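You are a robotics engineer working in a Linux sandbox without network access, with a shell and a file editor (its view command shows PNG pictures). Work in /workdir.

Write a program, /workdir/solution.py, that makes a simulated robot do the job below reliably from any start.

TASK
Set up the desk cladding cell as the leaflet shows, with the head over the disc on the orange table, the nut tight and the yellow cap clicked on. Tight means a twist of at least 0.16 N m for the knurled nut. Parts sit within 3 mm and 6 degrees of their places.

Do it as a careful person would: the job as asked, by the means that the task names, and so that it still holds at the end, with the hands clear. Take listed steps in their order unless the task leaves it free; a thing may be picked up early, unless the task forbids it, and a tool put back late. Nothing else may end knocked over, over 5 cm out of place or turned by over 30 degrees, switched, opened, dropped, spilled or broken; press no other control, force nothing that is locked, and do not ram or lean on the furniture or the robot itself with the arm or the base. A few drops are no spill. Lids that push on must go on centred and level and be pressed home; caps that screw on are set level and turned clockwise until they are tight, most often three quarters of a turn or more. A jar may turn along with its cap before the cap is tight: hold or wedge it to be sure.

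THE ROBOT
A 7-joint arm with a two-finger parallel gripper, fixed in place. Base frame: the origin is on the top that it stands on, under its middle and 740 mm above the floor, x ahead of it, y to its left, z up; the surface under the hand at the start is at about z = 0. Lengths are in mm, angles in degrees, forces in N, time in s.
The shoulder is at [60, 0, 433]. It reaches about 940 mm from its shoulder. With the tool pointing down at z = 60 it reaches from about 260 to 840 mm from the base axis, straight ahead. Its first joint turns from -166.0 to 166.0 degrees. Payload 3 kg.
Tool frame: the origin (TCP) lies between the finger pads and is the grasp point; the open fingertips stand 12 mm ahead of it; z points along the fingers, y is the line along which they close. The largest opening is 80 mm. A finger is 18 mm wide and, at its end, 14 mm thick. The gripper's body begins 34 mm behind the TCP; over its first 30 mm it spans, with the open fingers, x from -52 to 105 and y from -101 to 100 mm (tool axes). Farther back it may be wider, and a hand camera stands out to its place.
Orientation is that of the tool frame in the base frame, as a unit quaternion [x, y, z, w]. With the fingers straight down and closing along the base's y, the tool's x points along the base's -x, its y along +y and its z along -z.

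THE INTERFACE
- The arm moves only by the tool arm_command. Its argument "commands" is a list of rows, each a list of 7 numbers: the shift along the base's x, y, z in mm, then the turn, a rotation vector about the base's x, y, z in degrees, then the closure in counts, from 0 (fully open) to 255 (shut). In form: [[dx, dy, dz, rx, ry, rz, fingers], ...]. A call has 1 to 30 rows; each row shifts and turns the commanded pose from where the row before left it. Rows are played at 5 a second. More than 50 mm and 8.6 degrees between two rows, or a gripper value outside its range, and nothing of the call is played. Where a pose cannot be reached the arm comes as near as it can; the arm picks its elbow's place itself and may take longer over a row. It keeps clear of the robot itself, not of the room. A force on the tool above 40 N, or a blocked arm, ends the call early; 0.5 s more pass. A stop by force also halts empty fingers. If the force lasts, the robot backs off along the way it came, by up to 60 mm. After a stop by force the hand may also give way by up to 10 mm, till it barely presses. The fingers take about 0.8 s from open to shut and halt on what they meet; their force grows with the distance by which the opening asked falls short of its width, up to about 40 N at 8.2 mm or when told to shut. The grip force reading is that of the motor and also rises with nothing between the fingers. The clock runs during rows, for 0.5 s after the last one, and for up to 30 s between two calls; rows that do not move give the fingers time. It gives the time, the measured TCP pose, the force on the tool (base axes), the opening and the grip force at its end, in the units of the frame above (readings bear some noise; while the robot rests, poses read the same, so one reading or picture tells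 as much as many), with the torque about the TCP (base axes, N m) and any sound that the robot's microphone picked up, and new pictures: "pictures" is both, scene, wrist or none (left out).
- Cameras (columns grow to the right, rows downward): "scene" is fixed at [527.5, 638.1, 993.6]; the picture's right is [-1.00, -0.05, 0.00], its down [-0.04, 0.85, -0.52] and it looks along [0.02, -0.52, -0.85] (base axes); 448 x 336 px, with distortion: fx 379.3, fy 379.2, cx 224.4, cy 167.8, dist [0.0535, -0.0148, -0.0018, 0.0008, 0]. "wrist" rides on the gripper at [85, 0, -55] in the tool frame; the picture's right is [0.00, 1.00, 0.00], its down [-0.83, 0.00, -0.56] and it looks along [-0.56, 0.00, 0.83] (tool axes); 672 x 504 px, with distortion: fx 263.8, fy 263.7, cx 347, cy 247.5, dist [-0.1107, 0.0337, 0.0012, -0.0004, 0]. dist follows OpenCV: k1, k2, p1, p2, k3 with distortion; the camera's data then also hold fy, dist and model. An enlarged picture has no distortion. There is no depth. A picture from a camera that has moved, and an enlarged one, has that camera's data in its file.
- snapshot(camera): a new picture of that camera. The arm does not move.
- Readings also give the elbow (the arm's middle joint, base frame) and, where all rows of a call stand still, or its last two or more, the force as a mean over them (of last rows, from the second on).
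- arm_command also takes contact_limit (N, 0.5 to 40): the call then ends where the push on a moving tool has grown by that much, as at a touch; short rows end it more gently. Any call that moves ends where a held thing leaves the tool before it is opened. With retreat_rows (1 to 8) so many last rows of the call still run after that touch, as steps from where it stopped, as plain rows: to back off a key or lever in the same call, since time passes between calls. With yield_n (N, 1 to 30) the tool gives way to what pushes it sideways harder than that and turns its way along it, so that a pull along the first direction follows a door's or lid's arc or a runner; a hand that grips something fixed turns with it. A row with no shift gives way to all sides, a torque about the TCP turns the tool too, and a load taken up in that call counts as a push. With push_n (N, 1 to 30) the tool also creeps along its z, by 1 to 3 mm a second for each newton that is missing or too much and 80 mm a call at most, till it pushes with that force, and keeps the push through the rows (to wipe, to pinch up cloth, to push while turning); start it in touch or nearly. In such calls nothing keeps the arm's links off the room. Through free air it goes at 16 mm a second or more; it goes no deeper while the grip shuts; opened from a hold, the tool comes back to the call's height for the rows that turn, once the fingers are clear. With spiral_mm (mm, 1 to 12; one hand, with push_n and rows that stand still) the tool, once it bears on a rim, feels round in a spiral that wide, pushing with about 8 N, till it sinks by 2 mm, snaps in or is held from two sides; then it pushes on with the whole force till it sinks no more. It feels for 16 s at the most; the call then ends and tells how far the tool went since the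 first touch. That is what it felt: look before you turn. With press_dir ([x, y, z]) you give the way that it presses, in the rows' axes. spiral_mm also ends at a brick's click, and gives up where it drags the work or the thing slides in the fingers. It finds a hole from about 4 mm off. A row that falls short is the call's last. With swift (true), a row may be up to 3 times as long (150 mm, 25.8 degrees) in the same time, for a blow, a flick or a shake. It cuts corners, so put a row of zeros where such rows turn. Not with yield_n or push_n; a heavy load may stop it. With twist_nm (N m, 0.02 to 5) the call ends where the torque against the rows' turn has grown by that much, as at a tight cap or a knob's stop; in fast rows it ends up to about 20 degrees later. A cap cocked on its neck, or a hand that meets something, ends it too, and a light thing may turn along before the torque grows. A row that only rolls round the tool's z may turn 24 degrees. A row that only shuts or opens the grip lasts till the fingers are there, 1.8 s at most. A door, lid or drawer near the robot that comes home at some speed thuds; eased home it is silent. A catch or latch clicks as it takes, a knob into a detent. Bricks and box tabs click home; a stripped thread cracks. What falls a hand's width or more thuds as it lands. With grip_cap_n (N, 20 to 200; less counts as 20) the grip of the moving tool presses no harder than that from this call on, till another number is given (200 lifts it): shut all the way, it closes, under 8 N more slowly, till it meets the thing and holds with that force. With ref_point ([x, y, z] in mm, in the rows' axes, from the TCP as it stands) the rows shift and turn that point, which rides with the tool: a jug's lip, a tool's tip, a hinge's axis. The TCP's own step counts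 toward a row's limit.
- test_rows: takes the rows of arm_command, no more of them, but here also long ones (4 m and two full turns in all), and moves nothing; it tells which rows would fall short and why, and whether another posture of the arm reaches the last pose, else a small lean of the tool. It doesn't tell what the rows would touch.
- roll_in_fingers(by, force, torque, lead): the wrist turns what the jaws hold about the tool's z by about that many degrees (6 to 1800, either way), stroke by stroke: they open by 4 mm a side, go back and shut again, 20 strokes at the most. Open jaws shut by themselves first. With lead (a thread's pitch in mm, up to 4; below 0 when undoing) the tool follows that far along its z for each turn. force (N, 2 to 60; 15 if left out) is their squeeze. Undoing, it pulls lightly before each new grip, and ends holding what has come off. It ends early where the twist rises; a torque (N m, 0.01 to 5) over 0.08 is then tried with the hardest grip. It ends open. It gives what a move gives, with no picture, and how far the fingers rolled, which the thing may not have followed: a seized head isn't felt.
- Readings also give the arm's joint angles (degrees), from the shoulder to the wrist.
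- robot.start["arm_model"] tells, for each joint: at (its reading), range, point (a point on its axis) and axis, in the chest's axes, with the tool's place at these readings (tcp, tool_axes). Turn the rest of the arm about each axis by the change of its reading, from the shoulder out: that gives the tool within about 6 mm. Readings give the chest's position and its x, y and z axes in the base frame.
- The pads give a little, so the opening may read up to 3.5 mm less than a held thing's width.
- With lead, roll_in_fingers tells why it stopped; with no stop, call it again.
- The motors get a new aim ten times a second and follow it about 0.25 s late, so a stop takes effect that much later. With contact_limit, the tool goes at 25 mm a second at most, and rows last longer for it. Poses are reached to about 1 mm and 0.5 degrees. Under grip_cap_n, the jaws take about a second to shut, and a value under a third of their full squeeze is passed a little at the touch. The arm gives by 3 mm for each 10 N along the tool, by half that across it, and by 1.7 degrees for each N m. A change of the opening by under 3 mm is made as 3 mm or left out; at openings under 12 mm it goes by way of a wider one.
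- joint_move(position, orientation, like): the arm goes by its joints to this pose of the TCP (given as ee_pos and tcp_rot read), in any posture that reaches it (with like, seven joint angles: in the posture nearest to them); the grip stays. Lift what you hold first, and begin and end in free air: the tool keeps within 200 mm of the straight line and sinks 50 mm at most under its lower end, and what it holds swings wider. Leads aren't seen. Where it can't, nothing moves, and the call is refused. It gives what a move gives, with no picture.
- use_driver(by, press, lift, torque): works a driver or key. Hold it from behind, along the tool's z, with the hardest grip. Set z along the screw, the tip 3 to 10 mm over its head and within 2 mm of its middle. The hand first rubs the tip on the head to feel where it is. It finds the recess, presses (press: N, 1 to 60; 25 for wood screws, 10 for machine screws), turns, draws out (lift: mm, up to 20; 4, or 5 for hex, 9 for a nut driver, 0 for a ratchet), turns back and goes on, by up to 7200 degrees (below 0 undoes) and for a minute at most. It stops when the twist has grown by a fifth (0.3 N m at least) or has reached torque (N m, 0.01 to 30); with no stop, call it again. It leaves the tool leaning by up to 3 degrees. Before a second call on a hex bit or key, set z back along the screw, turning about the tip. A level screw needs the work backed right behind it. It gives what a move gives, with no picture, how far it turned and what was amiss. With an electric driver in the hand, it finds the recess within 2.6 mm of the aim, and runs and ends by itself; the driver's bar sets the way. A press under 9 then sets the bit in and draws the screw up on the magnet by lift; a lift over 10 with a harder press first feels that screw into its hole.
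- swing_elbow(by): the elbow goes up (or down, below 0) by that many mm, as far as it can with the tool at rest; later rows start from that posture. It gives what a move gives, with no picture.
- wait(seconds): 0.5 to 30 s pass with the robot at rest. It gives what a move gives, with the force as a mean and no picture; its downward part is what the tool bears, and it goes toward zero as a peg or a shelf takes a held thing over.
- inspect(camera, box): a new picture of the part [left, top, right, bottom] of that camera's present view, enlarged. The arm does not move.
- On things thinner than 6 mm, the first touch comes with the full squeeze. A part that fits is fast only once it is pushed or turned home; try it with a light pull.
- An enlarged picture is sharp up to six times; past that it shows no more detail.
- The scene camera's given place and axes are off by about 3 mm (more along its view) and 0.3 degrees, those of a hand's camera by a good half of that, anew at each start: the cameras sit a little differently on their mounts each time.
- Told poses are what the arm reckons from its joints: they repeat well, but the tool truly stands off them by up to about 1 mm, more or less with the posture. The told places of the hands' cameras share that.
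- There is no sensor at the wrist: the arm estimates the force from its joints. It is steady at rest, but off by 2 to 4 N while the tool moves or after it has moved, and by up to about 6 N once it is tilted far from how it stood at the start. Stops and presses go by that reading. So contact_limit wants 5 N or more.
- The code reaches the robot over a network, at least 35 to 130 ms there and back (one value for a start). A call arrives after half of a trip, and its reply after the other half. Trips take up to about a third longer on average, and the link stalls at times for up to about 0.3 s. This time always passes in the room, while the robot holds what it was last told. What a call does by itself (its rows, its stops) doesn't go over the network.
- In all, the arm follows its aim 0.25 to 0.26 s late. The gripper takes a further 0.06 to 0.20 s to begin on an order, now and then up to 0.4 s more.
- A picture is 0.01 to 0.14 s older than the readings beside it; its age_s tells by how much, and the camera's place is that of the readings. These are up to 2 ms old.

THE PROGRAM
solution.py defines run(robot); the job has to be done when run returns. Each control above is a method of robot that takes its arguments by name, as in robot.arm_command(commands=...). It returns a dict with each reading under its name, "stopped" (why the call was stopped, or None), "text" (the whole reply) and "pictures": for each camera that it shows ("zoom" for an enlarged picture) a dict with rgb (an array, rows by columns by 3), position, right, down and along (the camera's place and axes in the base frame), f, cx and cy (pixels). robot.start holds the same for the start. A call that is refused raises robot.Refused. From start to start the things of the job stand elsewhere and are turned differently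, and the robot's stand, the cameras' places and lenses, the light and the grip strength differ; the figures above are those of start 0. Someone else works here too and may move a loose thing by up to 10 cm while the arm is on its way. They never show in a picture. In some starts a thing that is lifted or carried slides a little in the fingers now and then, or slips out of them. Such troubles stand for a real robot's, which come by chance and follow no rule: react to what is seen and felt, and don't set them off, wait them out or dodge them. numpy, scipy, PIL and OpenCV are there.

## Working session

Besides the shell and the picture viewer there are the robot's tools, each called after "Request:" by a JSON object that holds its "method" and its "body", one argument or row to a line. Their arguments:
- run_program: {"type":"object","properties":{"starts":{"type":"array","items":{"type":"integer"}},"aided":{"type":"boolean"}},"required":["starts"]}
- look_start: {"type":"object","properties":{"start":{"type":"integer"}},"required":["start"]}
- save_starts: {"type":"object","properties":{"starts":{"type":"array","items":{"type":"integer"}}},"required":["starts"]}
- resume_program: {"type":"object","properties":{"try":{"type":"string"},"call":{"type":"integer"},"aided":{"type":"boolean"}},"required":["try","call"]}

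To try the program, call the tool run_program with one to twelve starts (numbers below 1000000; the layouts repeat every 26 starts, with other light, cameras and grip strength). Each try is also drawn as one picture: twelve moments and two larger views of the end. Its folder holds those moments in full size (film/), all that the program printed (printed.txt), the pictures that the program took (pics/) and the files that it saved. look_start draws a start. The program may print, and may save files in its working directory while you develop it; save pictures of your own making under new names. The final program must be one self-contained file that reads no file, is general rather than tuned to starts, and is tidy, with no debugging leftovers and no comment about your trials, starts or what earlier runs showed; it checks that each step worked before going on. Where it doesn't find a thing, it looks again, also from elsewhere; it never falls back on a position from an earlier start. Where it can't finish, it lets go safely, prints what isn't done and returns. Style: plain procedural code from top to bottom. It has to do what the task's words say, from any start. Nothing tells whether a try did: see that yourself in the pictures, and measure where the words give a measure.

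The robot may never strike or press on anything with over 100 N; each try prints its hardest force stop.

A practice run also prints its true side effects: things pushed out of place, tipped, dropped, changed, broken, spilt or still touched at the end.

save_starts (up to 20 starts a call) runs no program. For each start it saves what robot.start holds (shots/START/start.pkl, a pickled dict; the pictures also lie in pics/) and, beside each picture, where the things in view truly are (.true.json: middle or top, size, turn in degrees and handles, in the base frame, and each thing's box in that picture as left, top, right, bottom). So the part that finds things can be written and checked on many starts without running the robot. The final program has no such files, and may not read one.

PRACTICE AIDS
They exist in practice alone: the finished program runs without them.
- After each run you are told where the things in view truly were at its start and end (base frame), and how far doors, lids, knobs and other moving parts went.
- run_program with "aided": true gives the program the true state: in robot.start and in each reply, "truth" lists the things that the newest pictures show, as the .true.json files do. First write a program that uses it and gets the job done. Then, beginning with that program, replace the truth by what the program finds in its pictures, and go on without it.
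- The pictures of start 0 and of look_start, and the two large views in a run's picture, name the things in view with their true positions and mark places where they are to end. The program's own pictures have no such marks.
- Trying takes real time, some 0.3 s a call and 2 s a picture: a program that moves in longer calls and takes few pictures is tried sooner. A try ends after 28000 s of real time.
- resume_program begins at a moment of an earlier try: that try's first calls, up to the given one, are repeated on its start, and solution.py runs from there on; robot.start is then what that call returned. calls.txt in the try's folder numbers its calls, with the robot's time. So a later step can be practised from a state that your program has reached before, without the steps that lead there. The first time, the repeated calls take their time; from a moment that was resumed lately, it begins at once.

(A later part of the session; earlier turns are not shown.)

View /workdir/tmp/m.png

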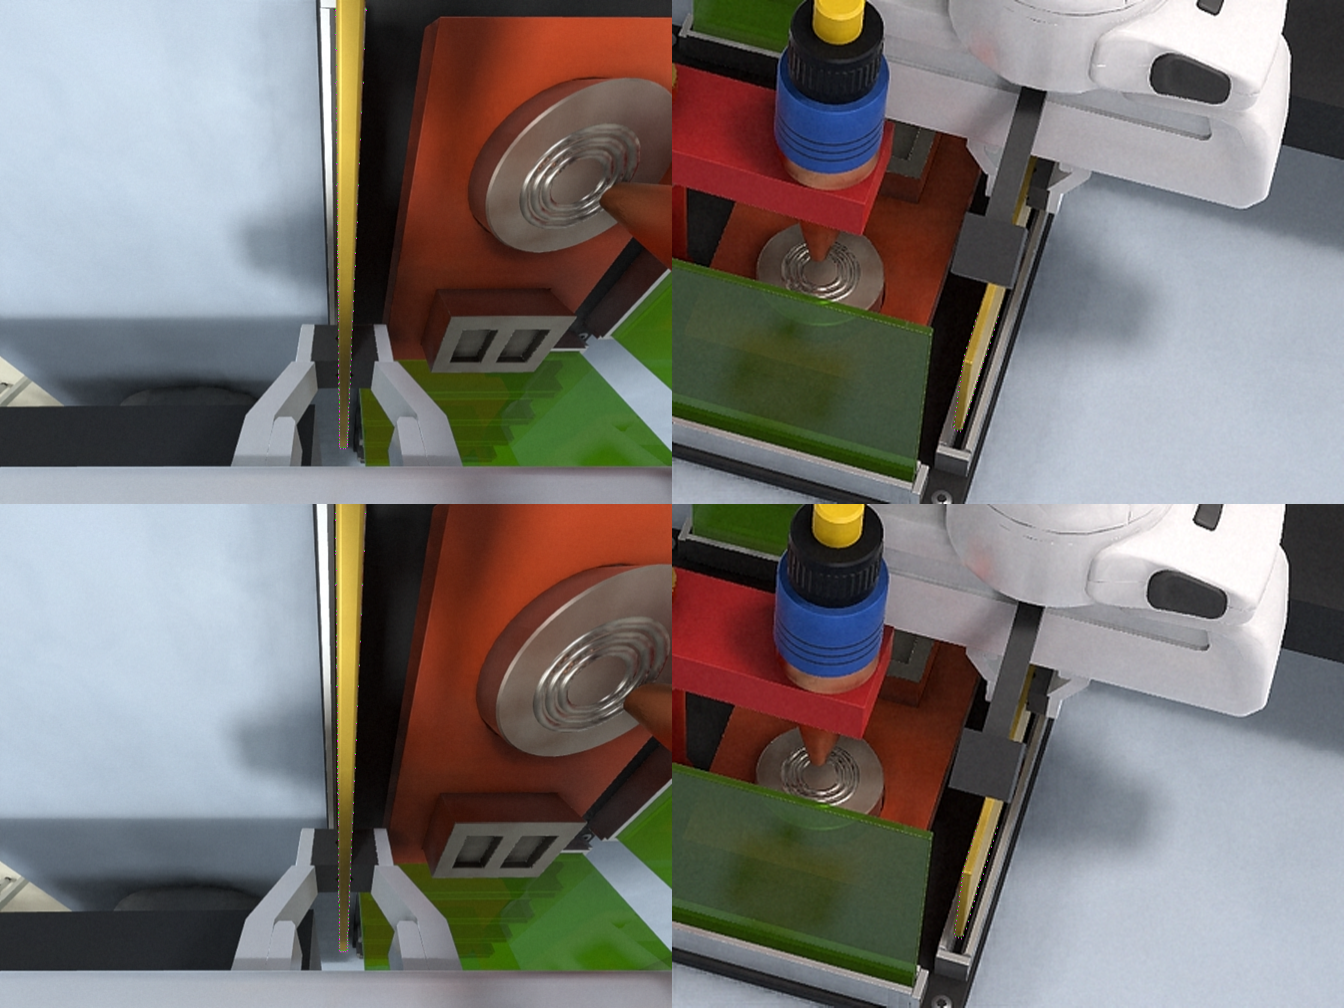

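```bash
cd /workdir && for r in 10 3; do grep -B6 "seated \(body\|lens\)" runs/021_start$r/log.txt | grep -v "view\|part" | sed -E 's/ q \[.*\]//; s/ +/ /g' | cut -c1-120;  grep -h FINAL runs/021_start$r/log.txt | sed -E 's/ +/ /g; s/\[ /[/g; s/ \]/]/g; s/; panel 1.*//; s/.*nut/nut/'; done;  python3 lg.py 021_start10 'truth (lens|head b|yellow|powder)' -v 470:640 | tail -12
```

```text
[495s 785r] . [511.8, 288.7, 182.5] F [1.4, -0.4, -0.5] op 43.0 23.4
[496s 787r] . [511.8, 289.0, 182.5] F [1.4, -2.9, 0.0] op 43.0 23.7
[497s 789r] . [511.4, 290.5, 182.6] F [2.1, -0.6, -0.7] op 55.0 0.2
[499s 790r] . [510.8, 290.1, 242.6] F [1.0, 1.1, -0.7] op 55.0 0.0
[499s 792r] seated body 1.1 1.1 TRUE-EST [ 0.3 -0.2 0.8] tilt 1/1.1
--
[530s 842r] . [511.4, 289.0, 212.5] F [1.7, -0.3, -0.2] op 35.4 23.7
[530s 842r] truth head body [511.0, 289.0, 169.0] yaw 49.0 tilt 1
[532s 843r] . [511.6, 289.3, 212.9] F [1.2, 0.0, 0.4] op 47.4 0.1
[533s 844r] . [512.0, 289.3, 273.0] F [1.0, 0.0, -1.1] op 47.4 0.1
[533s 846r] seated lens 0.66 0.82 TRUE-EST [-0. -0.2 0.5] tilt 1/0.8
nut [-0.3 -0.6 0.7] tilt 0; nozzle [-0.2 0.6 -1.8] tilt 1; body [-1.3 -0.4 -1.8] tilt 1; lens [-1.3 -1.4 -1.8] tilt 1; cap [-1.2 -2.4 -0.8] tilt 1
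[487s 780r] . [439.1, -237.8, 182.6] F [-1.0, -1.1, -0.1] op 43.7 27.3
[488s 782r] . [439.0, -238.7, 182.6] F [-1.0, 1.9, 0.3] op 43.7 27.9
[489s 785r] . [439.1, -239.0, 182.7] F [-1.0, -0.3, 0.5] op 55.9 0.2
[491s 786r] . [438.5, -239.1, 243.1] F [-0.1, 1.9, 0.8] op 55.9 0.0
[491s 788r] seated body 0.61 1.75 TRUE-EST [ 0.1 0.5 -0.2] tilt 1/1.7
--
[532s 853r] . [441.2, -240.5, 212.3] F [-1.5, 2.9, 2.4] op 35.0 27.6
[533s 855r] . [441.2, -240.5, 212.2] F [-0.9, 2.2, 1.4] op 47.1 0.0
[533s 855r] truth lens barrel [439.0, -238.0, 204.0] yaw -12.0 tilt 1
[535s 856r] . [440.6, -240.6, 272.2] F [-0.3, 0.5, -1.6] op 47.1 0.0
[535s 858r] seated lens 1.06 0.99 TRUE-EST [-0.4 -0.3 -0.4] tilt 1/1.0
nut [-0.2 0.2 0.4] tilt 0; nozzle [1. -0.9 -2.1] tilt 1; body [1.1 0.1 -2.1] tilt 1; lens [2.1 1.1 -2.1] tilt 1; cap [2. 1.1 -1.1] tilt 1
529 truth lens barrel [512.0 289.0 205.0] yaw -143.0 tilt 0
530 truth head body [511.0 289.0 169.0] yaw 49.0 tilt 1
548 truth yellow dust cap [252.0 234.0 48.0] yaw -37.0 tilt 0
549 truth yellow dust cap [252.0 234.0 93.0] yaw -37.0 tilt 0
550 truth yellow dust cap [252.0 234.0 138.0] yaw -37.0 tilt 0
552 truth yellow dust cap [512.0 288.0 285.0] yaw -102.0 tilt 1
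555 truth yellow dust cap [512.0 288.0 247.0] yaw -102.0 tilt 0
557 truth yellow dust cap [512.0 288.0 243.0] yaw -102.0 tilt 0
558 truth yellow dust cap [511.0 287.0 239.0] yaw -102.0 tilt 0
558 truth yellow dust cap [512.0 288.0 237.0] yaw -102.0 tilt 0
561 truth yellow dust cap [511.0 287.0 227.0] yaw -102.0 tilt 0
565 truth yellow dust cap [511.0 286.0 226.0] yaw -102.0 tilt 1
```

```bash
cd /workdir && ls && wc -l src/*.py
```

```text
build.py
build.sh
cellpar.pkl
cellpar2.pkl
dimfit.py
e1.py
e2.py
e3.py
e4.py
e5.py
ed.py
fake.py
fit2.py
fitcell.py
flt.py
geo.py
kin.py
lg.py
mkthings.py
mont.py
off.py
pics
res.py
runs
shots
sol.py
solution.py
src
st.py
start0
t1.py
t10.py
t11.py
t12.py
t13.py
t14.py
t15.py
t16.py
t17.py
t18.py
t19.py
t2.py
t20.py
t21.py
t22.py
t23.py
t24.py
t25.py
t26.py
t27.py
t28.py
t29.py
t3.py
t30.py
t31.py
t4.py
t5.py
t6.py
t7.py
t8.py
t9.py
tmp
tri.py
vw.py
vw2.py
xlib.py
   48 src/05_debug.py
  202 src/10_geometry.py
  116 src/20_things.py
  275 src/30_arm.py
  101 src/40_pictures.py
  295 src/50_fitting.py
  182 src/60_planning.py
  287 src/70_handling.py
  192 src/80_job.py
 1698 total
```

```bash
cd /workdir && cat src/10_geometry.py src/20_things.py src/30_arm.py
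```

```text
"""Sets up the desk cladding cell in the leaflet's order.

Every thing is a solid made of boxes and rods. Its edges are fitted to the hand camera's pictures,
grasps and paths are checked against a height map of the desk, and each part is measured once more
in the hand, over its place, and after it is let go. Lengths are in mm; poses are 4 x 4 matrices.
"""
from collections import namedtuple
from contextlib import suppress
from functools import lru_cache
from itertools import islice, product
from types import SimpleNamespace

import cv2
import numpy as np
from scipy.fft import fft2, ifft2
from scipy.linalg import block_diag
from scipy.ndimage import gaussian_filter
from scipy.spatial.transform import Rotation


class Trouble(Exception):
    """A step did not go as it should."""


Seat = namedtuple("Seat", "host at depth drop")
S = SimpleNamespace()
X, Y, Z = np.eye(3)


# ---------------------------------------------------------------- poses and solids

def turn(axis, degrees):
    return Rotation.from_rotvec(np.radians(degrees) * np.asarray(axis, float)).as_matrix()


def pose(position=(0, 0, 0), rotation=None):
    T = np.eye(4)
    T[:3, 3] = position
    if rotation is not None:
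        T[:3, :3] = rotation
    return T


def nudge(step):
    """The pose of a small step: a shift, then a rotation vector in degrees."""
    return pose(step[:3], turn(step[3:], 1))


def about(centre, step):
    return pose(centre) @ nudge(step) @ pose(-centre)


def lifted(T, height):
    return pose(Z * height) @ T


def apply(T, points):
    return np.asarray(points, float) @ T[:3, :3].T + T[:3, 3]


def unapply(T, points):
    return (np.asarray(points, float) - T[:3, 3]) @ T[:3, :3]


def unit(v):
    return v / (np.linalg.norm(v, axis=-1, keepdims=True) + 1e-9)


def angle(u, v):
    return np.degrees(np.arccos(np.clip(unit(u) @ unit(v), -1, 1)))


def rotation_between(A, B):
    """The rotation vector, in degrees and base axes, that turns pose A into pose B."""
    return Rotation.from_matrix(B[:3, :3] @ A[:3, :3].T).as_rotvec(degrees=True)


def swing(u, v):
    """The least rotation that takes direction u to direction v."""
    axis = np.cross(u, v)
    if np.linalg.norm(axis) < 1e-6:
        axis = np.cross(u, X if abs(u[0]) < 0.9 else Y)
    return turn(unit(axis), angle(u, v))


def box(x, y, z0, z1, a, b, a1=None, b1=None, cut=False):
    """An upright box with half sizes a, b at its foot and a1, b1 at its top; a cut one is a hole."""
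    return False, x, y, z0, z1, a, b, a1 or a, b1 or b, cut


def rod(x, y, z0, z1, r, r1=None, cut=False):
    return True, x, y, z0, z1, r, r, r1 or r, r1 or r, cut


def distance(shape, points):
    """Signed distance of points from a solid, below zero inside."""
    x, y, z = np.moveaxis(np.asarray(points, np.float32), -1, 0)
    solid = np.full(x.shape, 1e4, np.float32)
    hollow = solid.copy()
    for is_rod, cx, cy, z0, z1, a, b, a1, b1, cut in shape:
        dz = np.maximum(z0 - z, z - z1)
        if (a, b) != (a1, b1):
            share = np.clip((z - z0) / (z1 - z0), 0, 1)
            a, b = a + (a1 - a) * share, b + (b1 - b) * share
        if is_rod:
            side = np.hypot(x - cx, y - cy) - a
            outside = np.maximum(side, 0) ** 2
        else:
            dx, dy = np.abs(x - cx) - a, np.abs(y - cy) - b
            side, outside = np.maximum(dx, dy), np.maximum(dx, 0) ** 2 + np.maximum(dy, 0) ** 2
        d = np.sqrt(outside + np.maximum(dz, 0) ** 2) + np.minimum(np.maximum(side, dz), 0)
        if cut:
            hollow = np.minimum(hollow, d)
        else:
            solid = np.minimum(solid, d)
    return np.maximum(solid, -hollow)


@lru_cache(None)
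def skin(shape, step):
    """Points about a step apart on the faces of a solid, its holes taken as filled."""
    def spread(lo, hi):
        return np.linspace(lo, hi, int(np.ceil((hi - lo) / step)) + 1)

    points = []
    for is_rod, x, y, z0, z1, a0, b0, a1, b1, cut in shape:
        for z in [] if cut else spread(z0, z1):
            a, b = np.interp(z, (z0, z1), (a0, a1)), np.interp(z, (z0, z1), (b0, b1))
            if is_rod:
                rings = [(r, spread(0, 2 * np.pi * r) / r) for r in (spread(0.1, a) if z in (z0, z1) else [a])]
                u, v = np.concatenate([[r * np.cos(phi), r * np.sin(phi)] for r, phi in rings], 1)
            else:
                u, v = np.meshgrid(spread(-a, a), spread(-b, b))
                keep = (np.abs(u) == a) | (np.abs(v) == b) | (z in (z0, z1))
                u, v = u[keep], v[keep]
            points.append(np.stack([x + u, y + v, np.full(len(u), z)], 1))
    return np.concatenate(points)


@lru_cache(None)
def middle(shape):
    points = skin(shape, 6)
    return (points.min(0) + points.max(0)) / 2


@lru_cache(None)
def radius(shape):
    return np.linalg.norm(skin(shape, 6) - middle(shape), axis=1).max()


def hidden(shape, points, eye):
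    """Which points the solid hides from the eye, all in the solid's own frame."""
    length = np.linalg.norm(eye - points, axis=1)
    ray = unit(eye - points)
    along = np.full(len(points), 0.5)
    hit = np.zeros(len(points), bool)
    live = np.arange(len(points))
    for _ in range(70):
        if not len(live):
            break
        d = distance(shape, points[live] + ray[live] * along[live, None])
        hit[live[d < -0.2]] = True
        along[live] += np.maximum(d, np.minimum(0.5 + 0.1 * along[live], 2))
        live = live[(d >= -0.2) & (along[live] < length[live])]
    return hit


def edges(shape, eye, step):
    """Points on the edges and outlines of a solid that the eye sees, and the edges' directions."""
    points, directions = [], []

    def add_line(p, q):
        p, q = np.array(p, float), np.array(q, float)
        n = int(np.clip(np.linalg.norm(q - p) / step, 3, 50))
        points.append(p + (np.arange(n)[:, None] + 0.5) / n * (q - p))
        directions.append(np.tile(unit(q - p), (n, 1)))

    for is_rod, x, y, z0, z1, a0, b0, a1, b1, cut in shape:
        for z, a, b in (z0, a0, b0), (z1, a1, b1):
            if is_rod:
                phi = np.linspace(0, 2 * np.pi, int(np.clip(2 * np.pi * a / step, 10, 120)), endpoint=False)
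                points.append(np.stack([x + a * np.cos(phi), y + a * np.sin(phi), np.full(len(phi), z)], 1))
                directions.append(np.stack([-np.sin(phi), np.cos(phi), np.zeros(len(phi))], 1))
            else:
                for s in -1, 1:
                    add_line([x - a, y + s * b, z], [x + a, y + s * b, z])
                    add_line([x + s * a, y - b, z], [x + s * a, y + b, z])
        if is_rod:
            ratio = (a0 + (a1 - a0) * (eye[2] - z0) / (z1 - z0)) / (np.hypot(eye[0] - x, eye[1] - y) + 1e-6)
            sides = [] if cut or abs(ratio) > 0.98 else [-np.arccos(ratio), np.arccos(ratio)]
            phi = np.arctan2(eye[1] - y, eye[0] - x) + np.array(sides)
            corners = zip(np.cos(phi), np.sin(phi))
        else:
            corners = (-1, -1), (-1, 1), (1, -1), (1, 1)
        for u, v in corners:
            add_line([x + u * a0, y + v * b0, z0], [x + u * a1, y + v * b1, z1])
    points, directions = np.concatenate(points), np.concatenate(directions)
    keep = np.abs(distance(shape, points)) < 0.15
    keep[keep] = ~hidden(shape, points[keep], eye)
    return points[keep], directions[keep]


# ---------------------------------------------------------------- the kit and the robot's hand
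# The cell's frame: origin under the middle of its plate, x toward the post's side, y toward the disc's.

def rail(x, y, foot, along_x):
    def piece(z0, z1, length, width, mouth, cut):
        sizes = (length, width, length, mouth) if along_x else (width, length, mouth, length)
        return box(x, y, foot + z0, foot + z1, *sizes, cut=cut)

    return piece(0, 16, 89.6, 7.4, 7.4, False), piece(0, 12, 86.4, 2.8, 2.8, True), piece(12, 16, 86.4, 2.8, 4.4, True)


RACK_SLOTS = [pose([15, -172 - 56 * i, 6]) for i in range(4)]
TUBE = np.array([100, 312.5, 90.5])
TABLE_AND_POST = (box(-22, 0, 30, 44, 50, 80), rod(-22, 38, 38, 44, 28.7, cut=True), box(-22, -42, 38, 44, 28.7, 22.7, cut=True),
                  rod(58, 38, 8, 16, 22), rod(58, 38, 16, 100, 17), box(58, 38, 100, 141, 8, 8),
                  box(58, 38, 141, 143.5, 8, 8, 6, 6), rod(58, 38, 143.5, 158, 3.95))
SHAPES = {
    "cell": TABLE_AND_POST,
    "plate": (*TABLE_AND_POST, box(0, 0, 0, 8, 107.5, 116), *rail(98, 0, 8, False), *rail(-98, 0, 8, False),
              *rail(0, 105, 8, True), *rail(0, -105, 8, True)),
    "rack": (box(15, -255.5, 0, 6, 95, 104.3), *(p for T in RACK_SLOTS for p in rail(*T[:3, 3], True))),
    "holder": (box(100, 243, 0, 14, 32, 98), rod(*TUBE[:2], 14, TUBE[2], 21), rod(*TUBE[:2], 14, TUBE[2], 17.2, cut=True),
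               rod(100, 176.5, 4, 14, 14.6, cut=True), rod(100, 244.5, 4, 14, 11.6, cut=True)),
    "leaflet": (box(0, 0, 0, 297, 1, 210),),
    "wall": (box(470, 100, 1496, 1500, 50, 900),),
    "stand": (box(-22, 45, 60, 100, 180, 172), rod(60, 0, 100, 500, 72), box(-20, 0, 100, 250, 80, 95),
              rod(-160, 170, 100, 1000, 45)),
    "disc": (rod(0, 0, 0, 18, 27.8),),
    "block": (box(0, 0, 0, 24, 22, 28), box(0, 12, 20, 24, 13.5, 8, cut=True), box(0, -12, 20, 24, 13.5, 8, cut=True)),
    "collar": (rod(0, 0, 0, 22, 17), rod(0, 0, 0, 22, 12, cut=True)),
    "arm": (box(0, 0, 0, 22, 22, 62), box(0, 40, 0, 22, 8.35, 8.35, cut=True), rod(0, -40, 0, 22, 16.5, cut=True)),
    "nut": (rod(0, 0, 0, 15, 13.85), rod(0, 0, 0, 15, 4.3, cut=True)),
    "nozzle": (rod(0, 0, 0, 52, 4.2, 16), rod(0, 0, 52, 74, 16), rod(0, 0, 74, 86, 20.9), rod(0, 0, 56, 86, 11.9, cut=True)),
    "body": (rod(0, 0, 0, 10, 11), rod(0, 0, 10, 48, 21.9), rod(0, 0, 37, 48, 14.45, cut=True), rod(0, 0, 0, 37, 6.9, cut=True)),
    "lens": (rod(0, 0, 0, 10, 14), rod(0, 0, 10, 35, 18), rod(0, 0, 35, 44, 5.1)),
    "cap": (rod(0, 0, 0, 14.5, 9.5), rod(0, 0, 14.5, 16, 9.5, 8), rod(0, 0, 0, 11, 5.3, cut=True)),
    "guard": (box(0, 0, 0, 52, 85, 1.88),),
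}
PANELS = ["panel 1", "panel 2", "panel 3"]
SHAPES.update({name: (box(0, 0, 0, 125, 85, 1.88),) for name in PANELS})
SHEETS = PANELS + ["guard"]
FIXED = ["cell", "plate", "rack", "holder", "wall"]
ROOM = ["stand", "wall"]
ROUND = ["disc", "collar", "nut", "nozzle", "body", "lens", "cap"]
LOOSE = ["disc", "block", "collar", "arm", "nut", "nozzle", "body", "lens", "cap"]

# The ways a part can rest on the desk, as rotation vectors; upright comes first.
UPRIGHT, ON_SIDE, ON_END, ON_HEAD = (0, 0, 0), (0, 90, 0), (90, 0, 0), (0, 180, 0)
ON_CONE, TIP_UP = (0, 77.3, 0), (0, 102, 0)
RESTS = {"disc": [UPRIGHT], "block": [UPRIGHT, ON_HEAD, ON_SIDE, ON_END], "collar": [UPRIGHT, ON_SIDE],
         "arm": [UPRIGHT, ON_SIDE], "nut": [UPRIGHT, ON_SIDE], "nozzle": [UPRIGHT, ON_CONE, ON_HEAD],
         "body": [UPRIGHT, ON_SIDE, ON_HEAD], "lens": [UPRIGHT, ON_SIDE, ON_HEAD], "cap": [UPRIGHT, ON_SIDE, ON_HEAD]}
LEANING = {"nozzle": [ON_SIDE, TIP_UP]}

# What a part may lie on: a height, and the things that make it.
FLOORS = [(0, ()), (8, ("plate",)), (44, ("cell", "plate")), (14, ("holder",)), (22, ("rack", "plate")), (100, ("stand",))]

# Bounds of redness, blueness and brightness against the picture's own, in logarithms.
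ANY = -9, 9
COLOURS = {"disc": ((-0.05, 0.25), (-0.25, 0.05), ANY), "block": ((-0.13, 0.15), (-0.2, 0.1), (-1.1, 9)),
           "collar": ((-0.15, 0.08), (-0.08, 0.14), (-0.85, 9)), "arm": ((0.2, 9), (-0.15, 0.25), ANY),
           "nut": ((-0.05, 0.3), (-0.9, -0.1), ANY), "nozzle": ((0.07, 0.5), (-0.5, 0), ANY),
           "body": ((-9, -0.08), (0.17, 9), ANY), "lens": ((-0.18, 0.15), (-0.1, 0.22), (-9, -0.45)),
           "cap": ((-0.05, 0.28), (-9, -0.3), ANY)}

# Where the pads' middle may hold a part: x, y, z, the turn of the jaws from the part's y, their width, and a cost.
# A rough grip serves only to set the part aside.
ROUGH = 5
GRIPS = {
    "disc": [(0, 0, 17, 0, 55.6, 0), (0, 0, 20.5, 0, 55.6, 0.5)],
    "block": [(0, 0, z, spin, width, cost) for z, cost in ((18, 0), (21.5, 0.3), (12, 1)) for spin, width in ((90, 44), (0, 56))],
    "collar": [(0, 0, 19, 0, 34, 0), (0, 0, 14, 0, 34, 0), (0, 0, 22, 0, 34, 0.8)],
    "arm": [(0, y, z, spin, 44, abs(y - 10) / 25 + (z - 13) / 8) for y in (10, 28, -10, 46, -30) for z in (13, 16, 22)
            for spin in (90, 270)] + [(0, -57.9, 13, spin, 8.2, ROUGH) for spin in (0, 180)],
    "nut": [(0, 0, 11.5, 0, 27.7, 0), (0, 0, 15, 0, 27.7, 0.5), (0, 0, 7.5, 0, 27.7, 0.5)],
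    "nozzle": [(0, 0, 85, 0, 41.8, 0), (0, 0, 80, 0, 41.8, 0), (0, 0, 88, 0, 41.8, 0.6), (0, 0, 60, 0, 32, 0)],
    "body": [(0, 0, 36, 0, 43.8, 0), (0, 0, 28, 0, 43.8, 0.2), (0, 0, 44, 0, 43.8, 0.5)],
    "lens": [(0, 0, 27, 0, 36, 0), (0, 0, 23, 0, 36, 0.3), (0, 0, 33, 0, 36, 0.8)],
    "cap": [(0, 0, 11.5, 0, 19, 0), (0, 0, 15, 0, 19, 0.8), (0, 0, 7.5, 0, 19, 0.8)],
}
GRIPS.update({name: [(x, 0, SHAPES[name][0][4] - depth, 0, 4, abs(x) / 25 + (18 - depth) / 25)
                     for x in range(-70, 71, 10) for depth in (18, 9, 4)] for name in SHEETS})

# Seats: the thing that takes a part, the part's pose on it, how far it goes in, and from how high it may be let go.
SEATS = {
    "disc": ("cell", pose([-22, 38, 38]), 6, 0), "block": ("cell", pose([-22, -42, 38], turn(Z, 90)), 6, 0),
    "collar": ("cell", pose([58, 38, 100]), 58, 12), "arm": ("cell", pose([18, 38, 122], turn(Z, -90)), 36, 0),
    "nut": ("cell", pose([58, 38, 144]), 14, 0), "nozzle": ("arm", pose([0, -40, -52]), 74, 9),
    "body": ("nozzle", pose([0, 0, 76]), 10, 0), "lens": ("body", pose([0, 0, 38]), 10, 0),
    "cap": ("lens", pose([0, 0, 35]), 9, 0),
    "panel 1": ("plate", pose([0, 105, 8]), 16, 0), "panel 2": ("plate", pose([98, 0, 8], turn(Z, 90)), 16, 0),
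    "panel 3": ("plate", pose([0, -105, 8]), 16, 0), "guard": ("plate", pose([-98, 0, 8], turn(Z, 90)), 16, 12.5),
}
SEATS = {name: Seat(*entry) for name, entry in SEATS.items()}
LAST_BIT = {"nut": 7, "cap": 3}
# The head's weight bows the arm; that is made up for by setting its parts toward the post within their play.
TOWARD_POST = {"body": 1.3, "lens": 1.0}
IN_TUBE = Seat("holder", pose(TUBE - 74 * Z), 74, 30)
IN_RACK = [Seat("rack", slot, 16, 0) for slot in RACK_SLOTS]

WOBBLY_NOZZLE = (rod(0, 0, 0, 92, 28),)

PALM = (box(0, 0, -105, -34, 31, 101, 20, 101),)
HAND = PALM + (box(-41, 0, -83, -44, 11, 17), box(90, 0, -82, -46, 17, 13), box(52, 0, -98, -68, 24, 5),
               rod(0, 0, -165, -105, 45), box(0, -60, -147, -105, 36, 27))
PAD, JAW_ROOM = 3, 11
REGRASP = 4
DOWN = np.diag([-1.0, 1.0, -1.0])


def fingers(opening):
    pieces = (-6, 12, 0, 14.3, 9), (-15, -6, 9, 19, 10), (-24, -15, 14, 24.5, 10.5), (-34, -24, 12, 24.5, 11)
    return tuple(box(0, side * (round(opening) + inner + outer) / 2, z0, z1, width, (outer - inner) / 2)
                 for side in (-1, 1) for z0, z1, inner, outer, width in pieces)


# ---------------------------------------------------------------- the arm's joints

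def learn_arm(start):
    model, origin, axes = start["arm_model"], np.array(start["chest position"]), np.array(start["chest axes"])
    S.rest = np.radians(model["at"])
    S.low, S.high = np.radians(np.array(model["range"]) + [4, -4]).T
    S.low[3] = np.radians(33)
    S.pivots, S.axes = np.array(model["point"]) @ axes + origin, unit(np.array(model["axis"]) @ axes)
    S.rest_tool = pose(np.array(model["tcp"]) @ axes + origin,
                       Rotation.from_matrix((np.array(model["tool_axes"]) @ axes).T).as_matrix())
    S.shoulder = S.pivots[0]


def forward(joints):
    """Tool poses, and the joints' pivots and axes, for rows of joint angles."""
    n = len(joints)
    R, shift = np.tile(np.eye(3), (n, 1, 1)), np.zeros((n, 3))
    pivots, axes = np.empty((n, 7, 3)), np.empty((n, 7, 3))
    for j in range(7):
        pivots[:, j], axes[:, j] = R @ S.pivots[j] + shift, R @ S.axes[j]
        K, a = np.cross(np.eye(3), S.axes[j]), (joints[:, j] - S.rest[j])[:, None, None]
        R = R @ (np.eye(3) + np.sin(a) * K + (1 - np.cos(a)) * (K @ K))
        shift = pivots[:, j] - R @ S.pivots[j]
    T = np.tile(np.eye(4), (n, 1, 1))
    T[:, :3, :3], T[:, :3, 3] = R, shift
    return T @ S.rest_tool, pivots, axes


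def inverse(tools, joints):
    """Joint angles near the given ones for each tool pose, and whether they reach it."""
    joints, left = np.clip(joints, S.low, S.high), np.arange(len(tools))
    for _ in range(25):
        T, pivots, axes = forward(joints[left])
        twist = Rotation.from_matrix(tools[left, :3, :3] @ T[:, :3, :3].transpose(0, 2, 1)).as_rotvec()
        error = np.concatenate([(tools[left, :3, 3] - T[:, :3, 3]) / 300, twist], 1)
        J = np.concatenate([np.cross(axes, T[:, None, :3, 3] - pivots) / 300, axes], 2)
        off = np.linalg.norm(error, axis=1) > 0.002
        left, error, J = left[off], error[off], J[off]
        if not len(left):
            break
        for _ in range(2):
            step = (J @ np.linalg.solve(J.transpose(0, 2, 1) @ J + 5e-4 * np.eye(6), error[..., None]))[..., 0]
            J = J * ~((joints[left] <= S.low) & (step < 0) | (joints[left] >= S.high) & (step > 0))[..., None]
        joints[left] = np.clip(joints[left] + step / np.maximum(1, np.abs(step).max(1, keepdims=True) / 0.4), S.low, S.high)
    return joints, ~np.isin(np.arange(len(tools)), left)


def awkwardness(joints):
    room = np.degrees(np.minimum(joints - S.low, S.high - joints))
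    return (1.2 * joints[..., 2] ** 2 + 0.4 * joints[..., 4] ** 2
            + (np.maximum(0, 1 - room / [15, 10, 15, 12, 15, 15, 25]) ** 2).sum(-1))


def postures(tools, ground, rise=0):
    """The easiest joint angles for each tool pose and their awkwardness, infinite where there are none.

    The tool must also be able to go straight up from there by the rise.
    """
    seeds = np.radians([[-1.2 * swung, 15, swung, 115, 0, 45, 0] for swung in (0, -45, 45)]
                       + [[0, 20, 0, 150, flipped, 0, 0] for flipped in (-140, 140)])
    tools = np.repeat(tools, len(seeds), 0)
    start, reach = np.tile(seeds, (len(tools) // len(seeds), 1)), tools[:, :2, 3] - S.shoulder[:2]
    start[:, 0] += np.arctan2(reach[:, 1], reach[:, 0])
    spin = forward(start)[0][:, :3, :3].transpose(0, 2, 1) @ tools[:, :3, :3]
    roll, midway = np.arctan2(spin[:, 1, 0] - spin[:, 0, 1], spin[:, 0, 0] + spin[:, 1, 1]), (S.low[6] + S.high[6]) / 2
    start[:, 6] = (roll - midway + np.pi) % (2 * np.pi) + midway - np.pi
    joints, good = inverse(tools, start)
    good &= arm_room(ground, joints) > 0
    cost = np.full(len(tools), np.inf)
    if good.any():
        above, reached = inverse(lifted(tools[good], rise), joints[good])
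        reached &= np.abs(above - joints[good]).max(1) < 0.7
        cost[good] = np.where(reached, np.maximum(awkwardness(joints[good]), awkwardness(above)), np.inf)
    best = len(seeds) * np.arange(len(tools) // len(seeds)) + cost.reshape(-1, len(seeds)).argmin(1)
    return joints[best], cost[best]


# ---------------------------------------------------------------- room to move

MAP_CORNER, MAP_SIZE = np.array([-700, -1100]), (960, 1104)


def grow(heights, cells):
    return cv2.dilate(heights, cv2.getStructuringElement(cv2.MORPH_ELLIPSE, (2 * cells + 1, 2 * cells + 1)))


def map_index(points, pitch=2):
    index = ((points[..., :2] - MAP_CORNER) / pitch).astype(int)
    return tuple(np.clip(index[..., k], 0, MAP_SIZE[k] * 2 // pitch - 1) for k in (0, 1))


def height_map(without=(), floor=0):
    """Heights of all known things on a 2 mm grid, widened by 2, 6 and 14 mm and by the arm's girth."""
    heights = np.full(MAP_SIZE, floor, np.float32)
    for name, T in S.things.items():
        if name not in without and name != S.held:
            shape = WOBBLY_NOZZLE if name == "nozzle" and T[2, 2] > 0.9 and T[2, 3] < 10 else SHAPES[name]
            points = apply(T, skin(shape, 4 if name in ROOM + ["leaflet"] else 1.4))
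            np.maximum.at(heights, map_index(points), points[:, 2])
    tight = grow(heights, 1)
    wide = grow(tight, 2)
    coarse = heights.reshape(MAP_SIZE[0] // 4, 4, -1, 4).max((1, 3))
    girth = np.max([grow(coarse, cells) + rise for cells, rise in ((8, 22), (7, 42), (5, 57), (3, 63))], 0)
    return SimpleNamespace(bare=heights, tight=tight, wide=wide, roomy=grow(wide, 4), girth=girth)


def headroom(heights, poses, points):
    """For each pose, how far the points that ride with it stay above the heights."""
    points, poses, gaps = points.astype(np.float32), poses.astype(np.float32), []
    for some in np.array_split(poses, 1 + len(poses) // 30):
        world = points @ some[:, :3, :3].transpose(0, 2, 1) + some[:, None, :3, 3]
        gaps.append((world[..., 2] - heights[map_index(world)]).min(1))
    return np.concatenate(gaps)


def arm_room(ground, joints):
    """How far the wrist, the forearm and the elbow stay above the things on the desk."""
    T, pivots, axes = forward(joints)
    wrist, side, back = pivots[:, 5], axes[:, 5], -axes[:, 4]
    balls = np.stack([T[:, :3, 3] - 205 * T[:, :3, 2], wrist, wrist + 70 * side, wrist + 60 * (side + back),
                      wrist + 50 * side + 130 * back, wrist + 25 * side + 200 * back, wrist + 270 * back, pivots[:, 3]], 1)
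    own_base = np.linalg.norm(balls[..., :2] - S.shoulder[:2], axis=-1) < 230
    own_base[:, :5] = False
    return np.where(own_base, 99, balls[..., 2] - ground.girth[map_index(balls, 8)]).min(1)


def arm_solids():
    """The links of the arm as rods, each with its pose."""
    (tool,), (pivots,), _ = forward(S.joints[None])
    ends = S.shoulder * [1, 1, 0], S.shoulder, pivots[3], pivots[5], tool[:3, 3] - 190 * tool[:3, 2]
    return {f"link {k}": ((rod(0, 0, -50, 50 + round(np.linalg.norm(last - first), -1), 72),), pose(first, swing(Z, last - first)))
            for k, (first, last) in enumerate(zip(ends, ends[1:]))}


def carried_points():
    points = [skin(HAND, 14), skin(fingers(S.opening), 10)]
    if S.held:
        points.append(apply(S.in_hand, skin(SHAPES[S.held], 9)))
    return np.concatenate(points)


# ---------------------------------------------------------------- moving

def note(reply):
    """Keeps the readings of a reply."""
    S.tool = pose(reply["ee_pos"], Rotation.from_quat(reply["tcp_rot"]).as_matrix())
    S.joints, S.opening, S.force = np.radians(reply["joint angles"]), reply["opening"], np.array(reply["force"])
    S.heard += str(reply.get("heard", ""))
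    dbg_reply(reply)  #DBG
    return reply


def play(rows, **options):
    """Plays rows, and keeps track of the pose that the arm is told to hold."""
    for first in range(0, len(rows), 30):
        batch = np.array(rows[first:first + 30], float)
        reply = note(S.robot.arm_command(commands=[[*row, S.closure] for row in batch.tolist()], **options))
        for row in batch:
            S.aim = about(S.aim[:3, 3], row) @ S.aim
        if reply["stopped"] or "push_n" in options or "out of reach" in reply["text"]:
            S.aim = S.tool
            break
    return reply


def steps_between(first, last, stride):
    step = np.concatenate([last[:3, 3] - first[:3, 3], rotation_between(first, last)])
    n = int(max(np.linalg.norm(step[:3]) / stride, np.linalg.norm(step[3:]) / 6)) + 1
    return [step / n] * n


def off_by(tool):
    return np.linalg.norm(tool[:3, 3] - S.tool[:3, 3]), np.linalg.norm(rotation_between(S.tool, tool))


def check_arrival(tool, reply):
    if S.held and S.opening < S.held_width - 2:
        raise Trouble(f"the {S.held} slipped in the fingers")
    if reply["stopped"] or max(off_by(tool)) > 4:
        raise Trouble(f"the arm stopped {off_by(tool)[0]:.0f} mm short: {reply['stopped']}")


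def line(*tools, stride=25, **options):
    """Goes through the poses in straight lines."""
    rows = [row for first, last in zip((S.aim,) + tools, tools) for row in steps_between(first, last, stride)]
    check_arrival(tools[-1], play(rows, **options))


def closure_for(opening):
    return int(round(255 * (1 - np.clip(opening, 0, 80) / 80.2)))


def set_jaws(opening):
    S.closure = closure_for(opening)
    play([np.zeros(6)] * 2)


def by_joints(tool, joints, halvings=3):
    """Goes to a pose in the given posture. A way that the robot refuses is taken in halves."""
    try:
        reply = note(S.robot.joint_move(position=tool[:3, 3].tolist(), like=np.degrees(joints).tolist(),
                                        orientation=Rotation.from_matrix(tool[:3, :3]).as_quat().tolist()))
    except S.robot.Refused:
        log("   refused", halvings, np.degrees(S.joints).round(), np.degrees(joints).round())  #DBG
        if not halvings:
            return line(tool)
        halfway = (S.joints + joints) / 2
        by_joints(forward(halfway[None])[0][0], halfway, halvings - 1)
        return by_joints(tool, joints, halvings - 1)
    log("   posture off", np.degrees(S.joints - joints).round()) if np.abs(S.joints - joints).max() > 0.2 else 0  #DBG
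    S.aim = tool if max(off_by(tool)) < 2 else S.tool
    check_arrival(tool, reply)


def sweep(first, last):
    """Joint angles at short steps along the way between two postures."""
    return np.linspace(first, last, int(np.abs(last - first).max() / 0.03) + 2)


def straight_up(tool, joints):
    """Poses from this one upward, as far as the arm gets, each with its joint angles."""
    way = [(tool, joints)]
    while tool[2, 3] < 430:
        tool = lifted(tool, 45)
        (joints,), (good,) = inverse(tool[None], joints[None])
        if not good or np.abs(joints - way[-1][1]).max() > 0.35:
            break
        way.append((tool, joints))
    return way


def climb(way, ground, points):
    """A way that gets higher than the straight one, found by trying small swerves, leans and swings of the elbow."""
    ways = [way[:k + 1] for k in range(len(way))]
    for _ in range(40):
        ways.sort(key=lambda way: 30 * awkwardness(way[-1][1]) + 4 * len(way) - way[-1][0][2, 3])
        if ways[0][-1][0][2, 3] > 380:
            break
        parents = [ways[int(k) % len(ways)] for k in S.chance.exponential(12, 120)]
        steps = S.chance.normal([0, 0, 22, 0, 0, 0], [20, 20, 16, 5, 5, 4], (120, 6)) * S.chance.uniform(0.3, 1.3, (120, 1))
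        tools = np.array([about(way[-1][0][:3, 3], step) @ way[-1][0] for way, step in zip(parents, steps)])
        before = np.array([way[-1][1] for way in parents])
        after, good = inverse(tools, before + S.chance.normal(0, 0.12, before.shape))
        good &= (np.abs(after - before).max(1) < 0.4) & (arm_room(ground, after) > 0)
        for share in 1, 0.65, 0.3:
            between = forward(before[good] + share * (after - before)[good])[0]
            good[good] = headroom(ground.wide, between, points) > 4
        ways += [parents[k] + [(tools[k], after[k])] for k in np.flatnonzero(good)]
    return ways[0]


def crossing(ups, downs, ground, points):
    """The stops of the lowest clear way from the foot of one way up to the foot of another, or None."""
    cramped = arm_room(ground, S.joints[None])[0] <= 5
    for i, j in sorted(np.ndindex(len(ups), len(downs)), key=sum):
        path = sweep(ups[i][1], downs[j][1])
        poses, clear = forward(path)[0], arm_room(ground, path) > 5
        if clear[clear[:12].argmax() * cramped:].all() and headroom(ground.roomy, poses, points).min() > 18:
            length = np.linalg.norm(np.diff(poses[:, :3, 3], axis=0), axis=1).sum()
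            between = np.linspace(0, len(path) - 1, int(length / 350) + 2)[1:-1].astype(int)
            log("travel", i, j, "to", downs[0][0][:3, 3], "q", np.degrees(downs[0][1]).round())  #DBG
            return ups[1:i + 1] + [(poses[k], path[k]) for k in between] + downs[j::-1]


def travel(tool, joints, ground):
    """Goes by the joints to a pose in free air: up, across as low as is clear, and down."""
    points, ends = carried_points(), (straight_up(S.tool, S.joints), straight_up(tool, joints))
    stops = crossing(*ends, ground, points)
    for _ in range(3):
        log("climbing") if not stops else 0  #DBG
        stops = stops or crossing(*[climb(way, ground, points) for way in ends], ground, points)
    if not stops:
        raise Trouble("there is no clear way for the arm")
    for stop in stops:
        by_joints(*stop)
```

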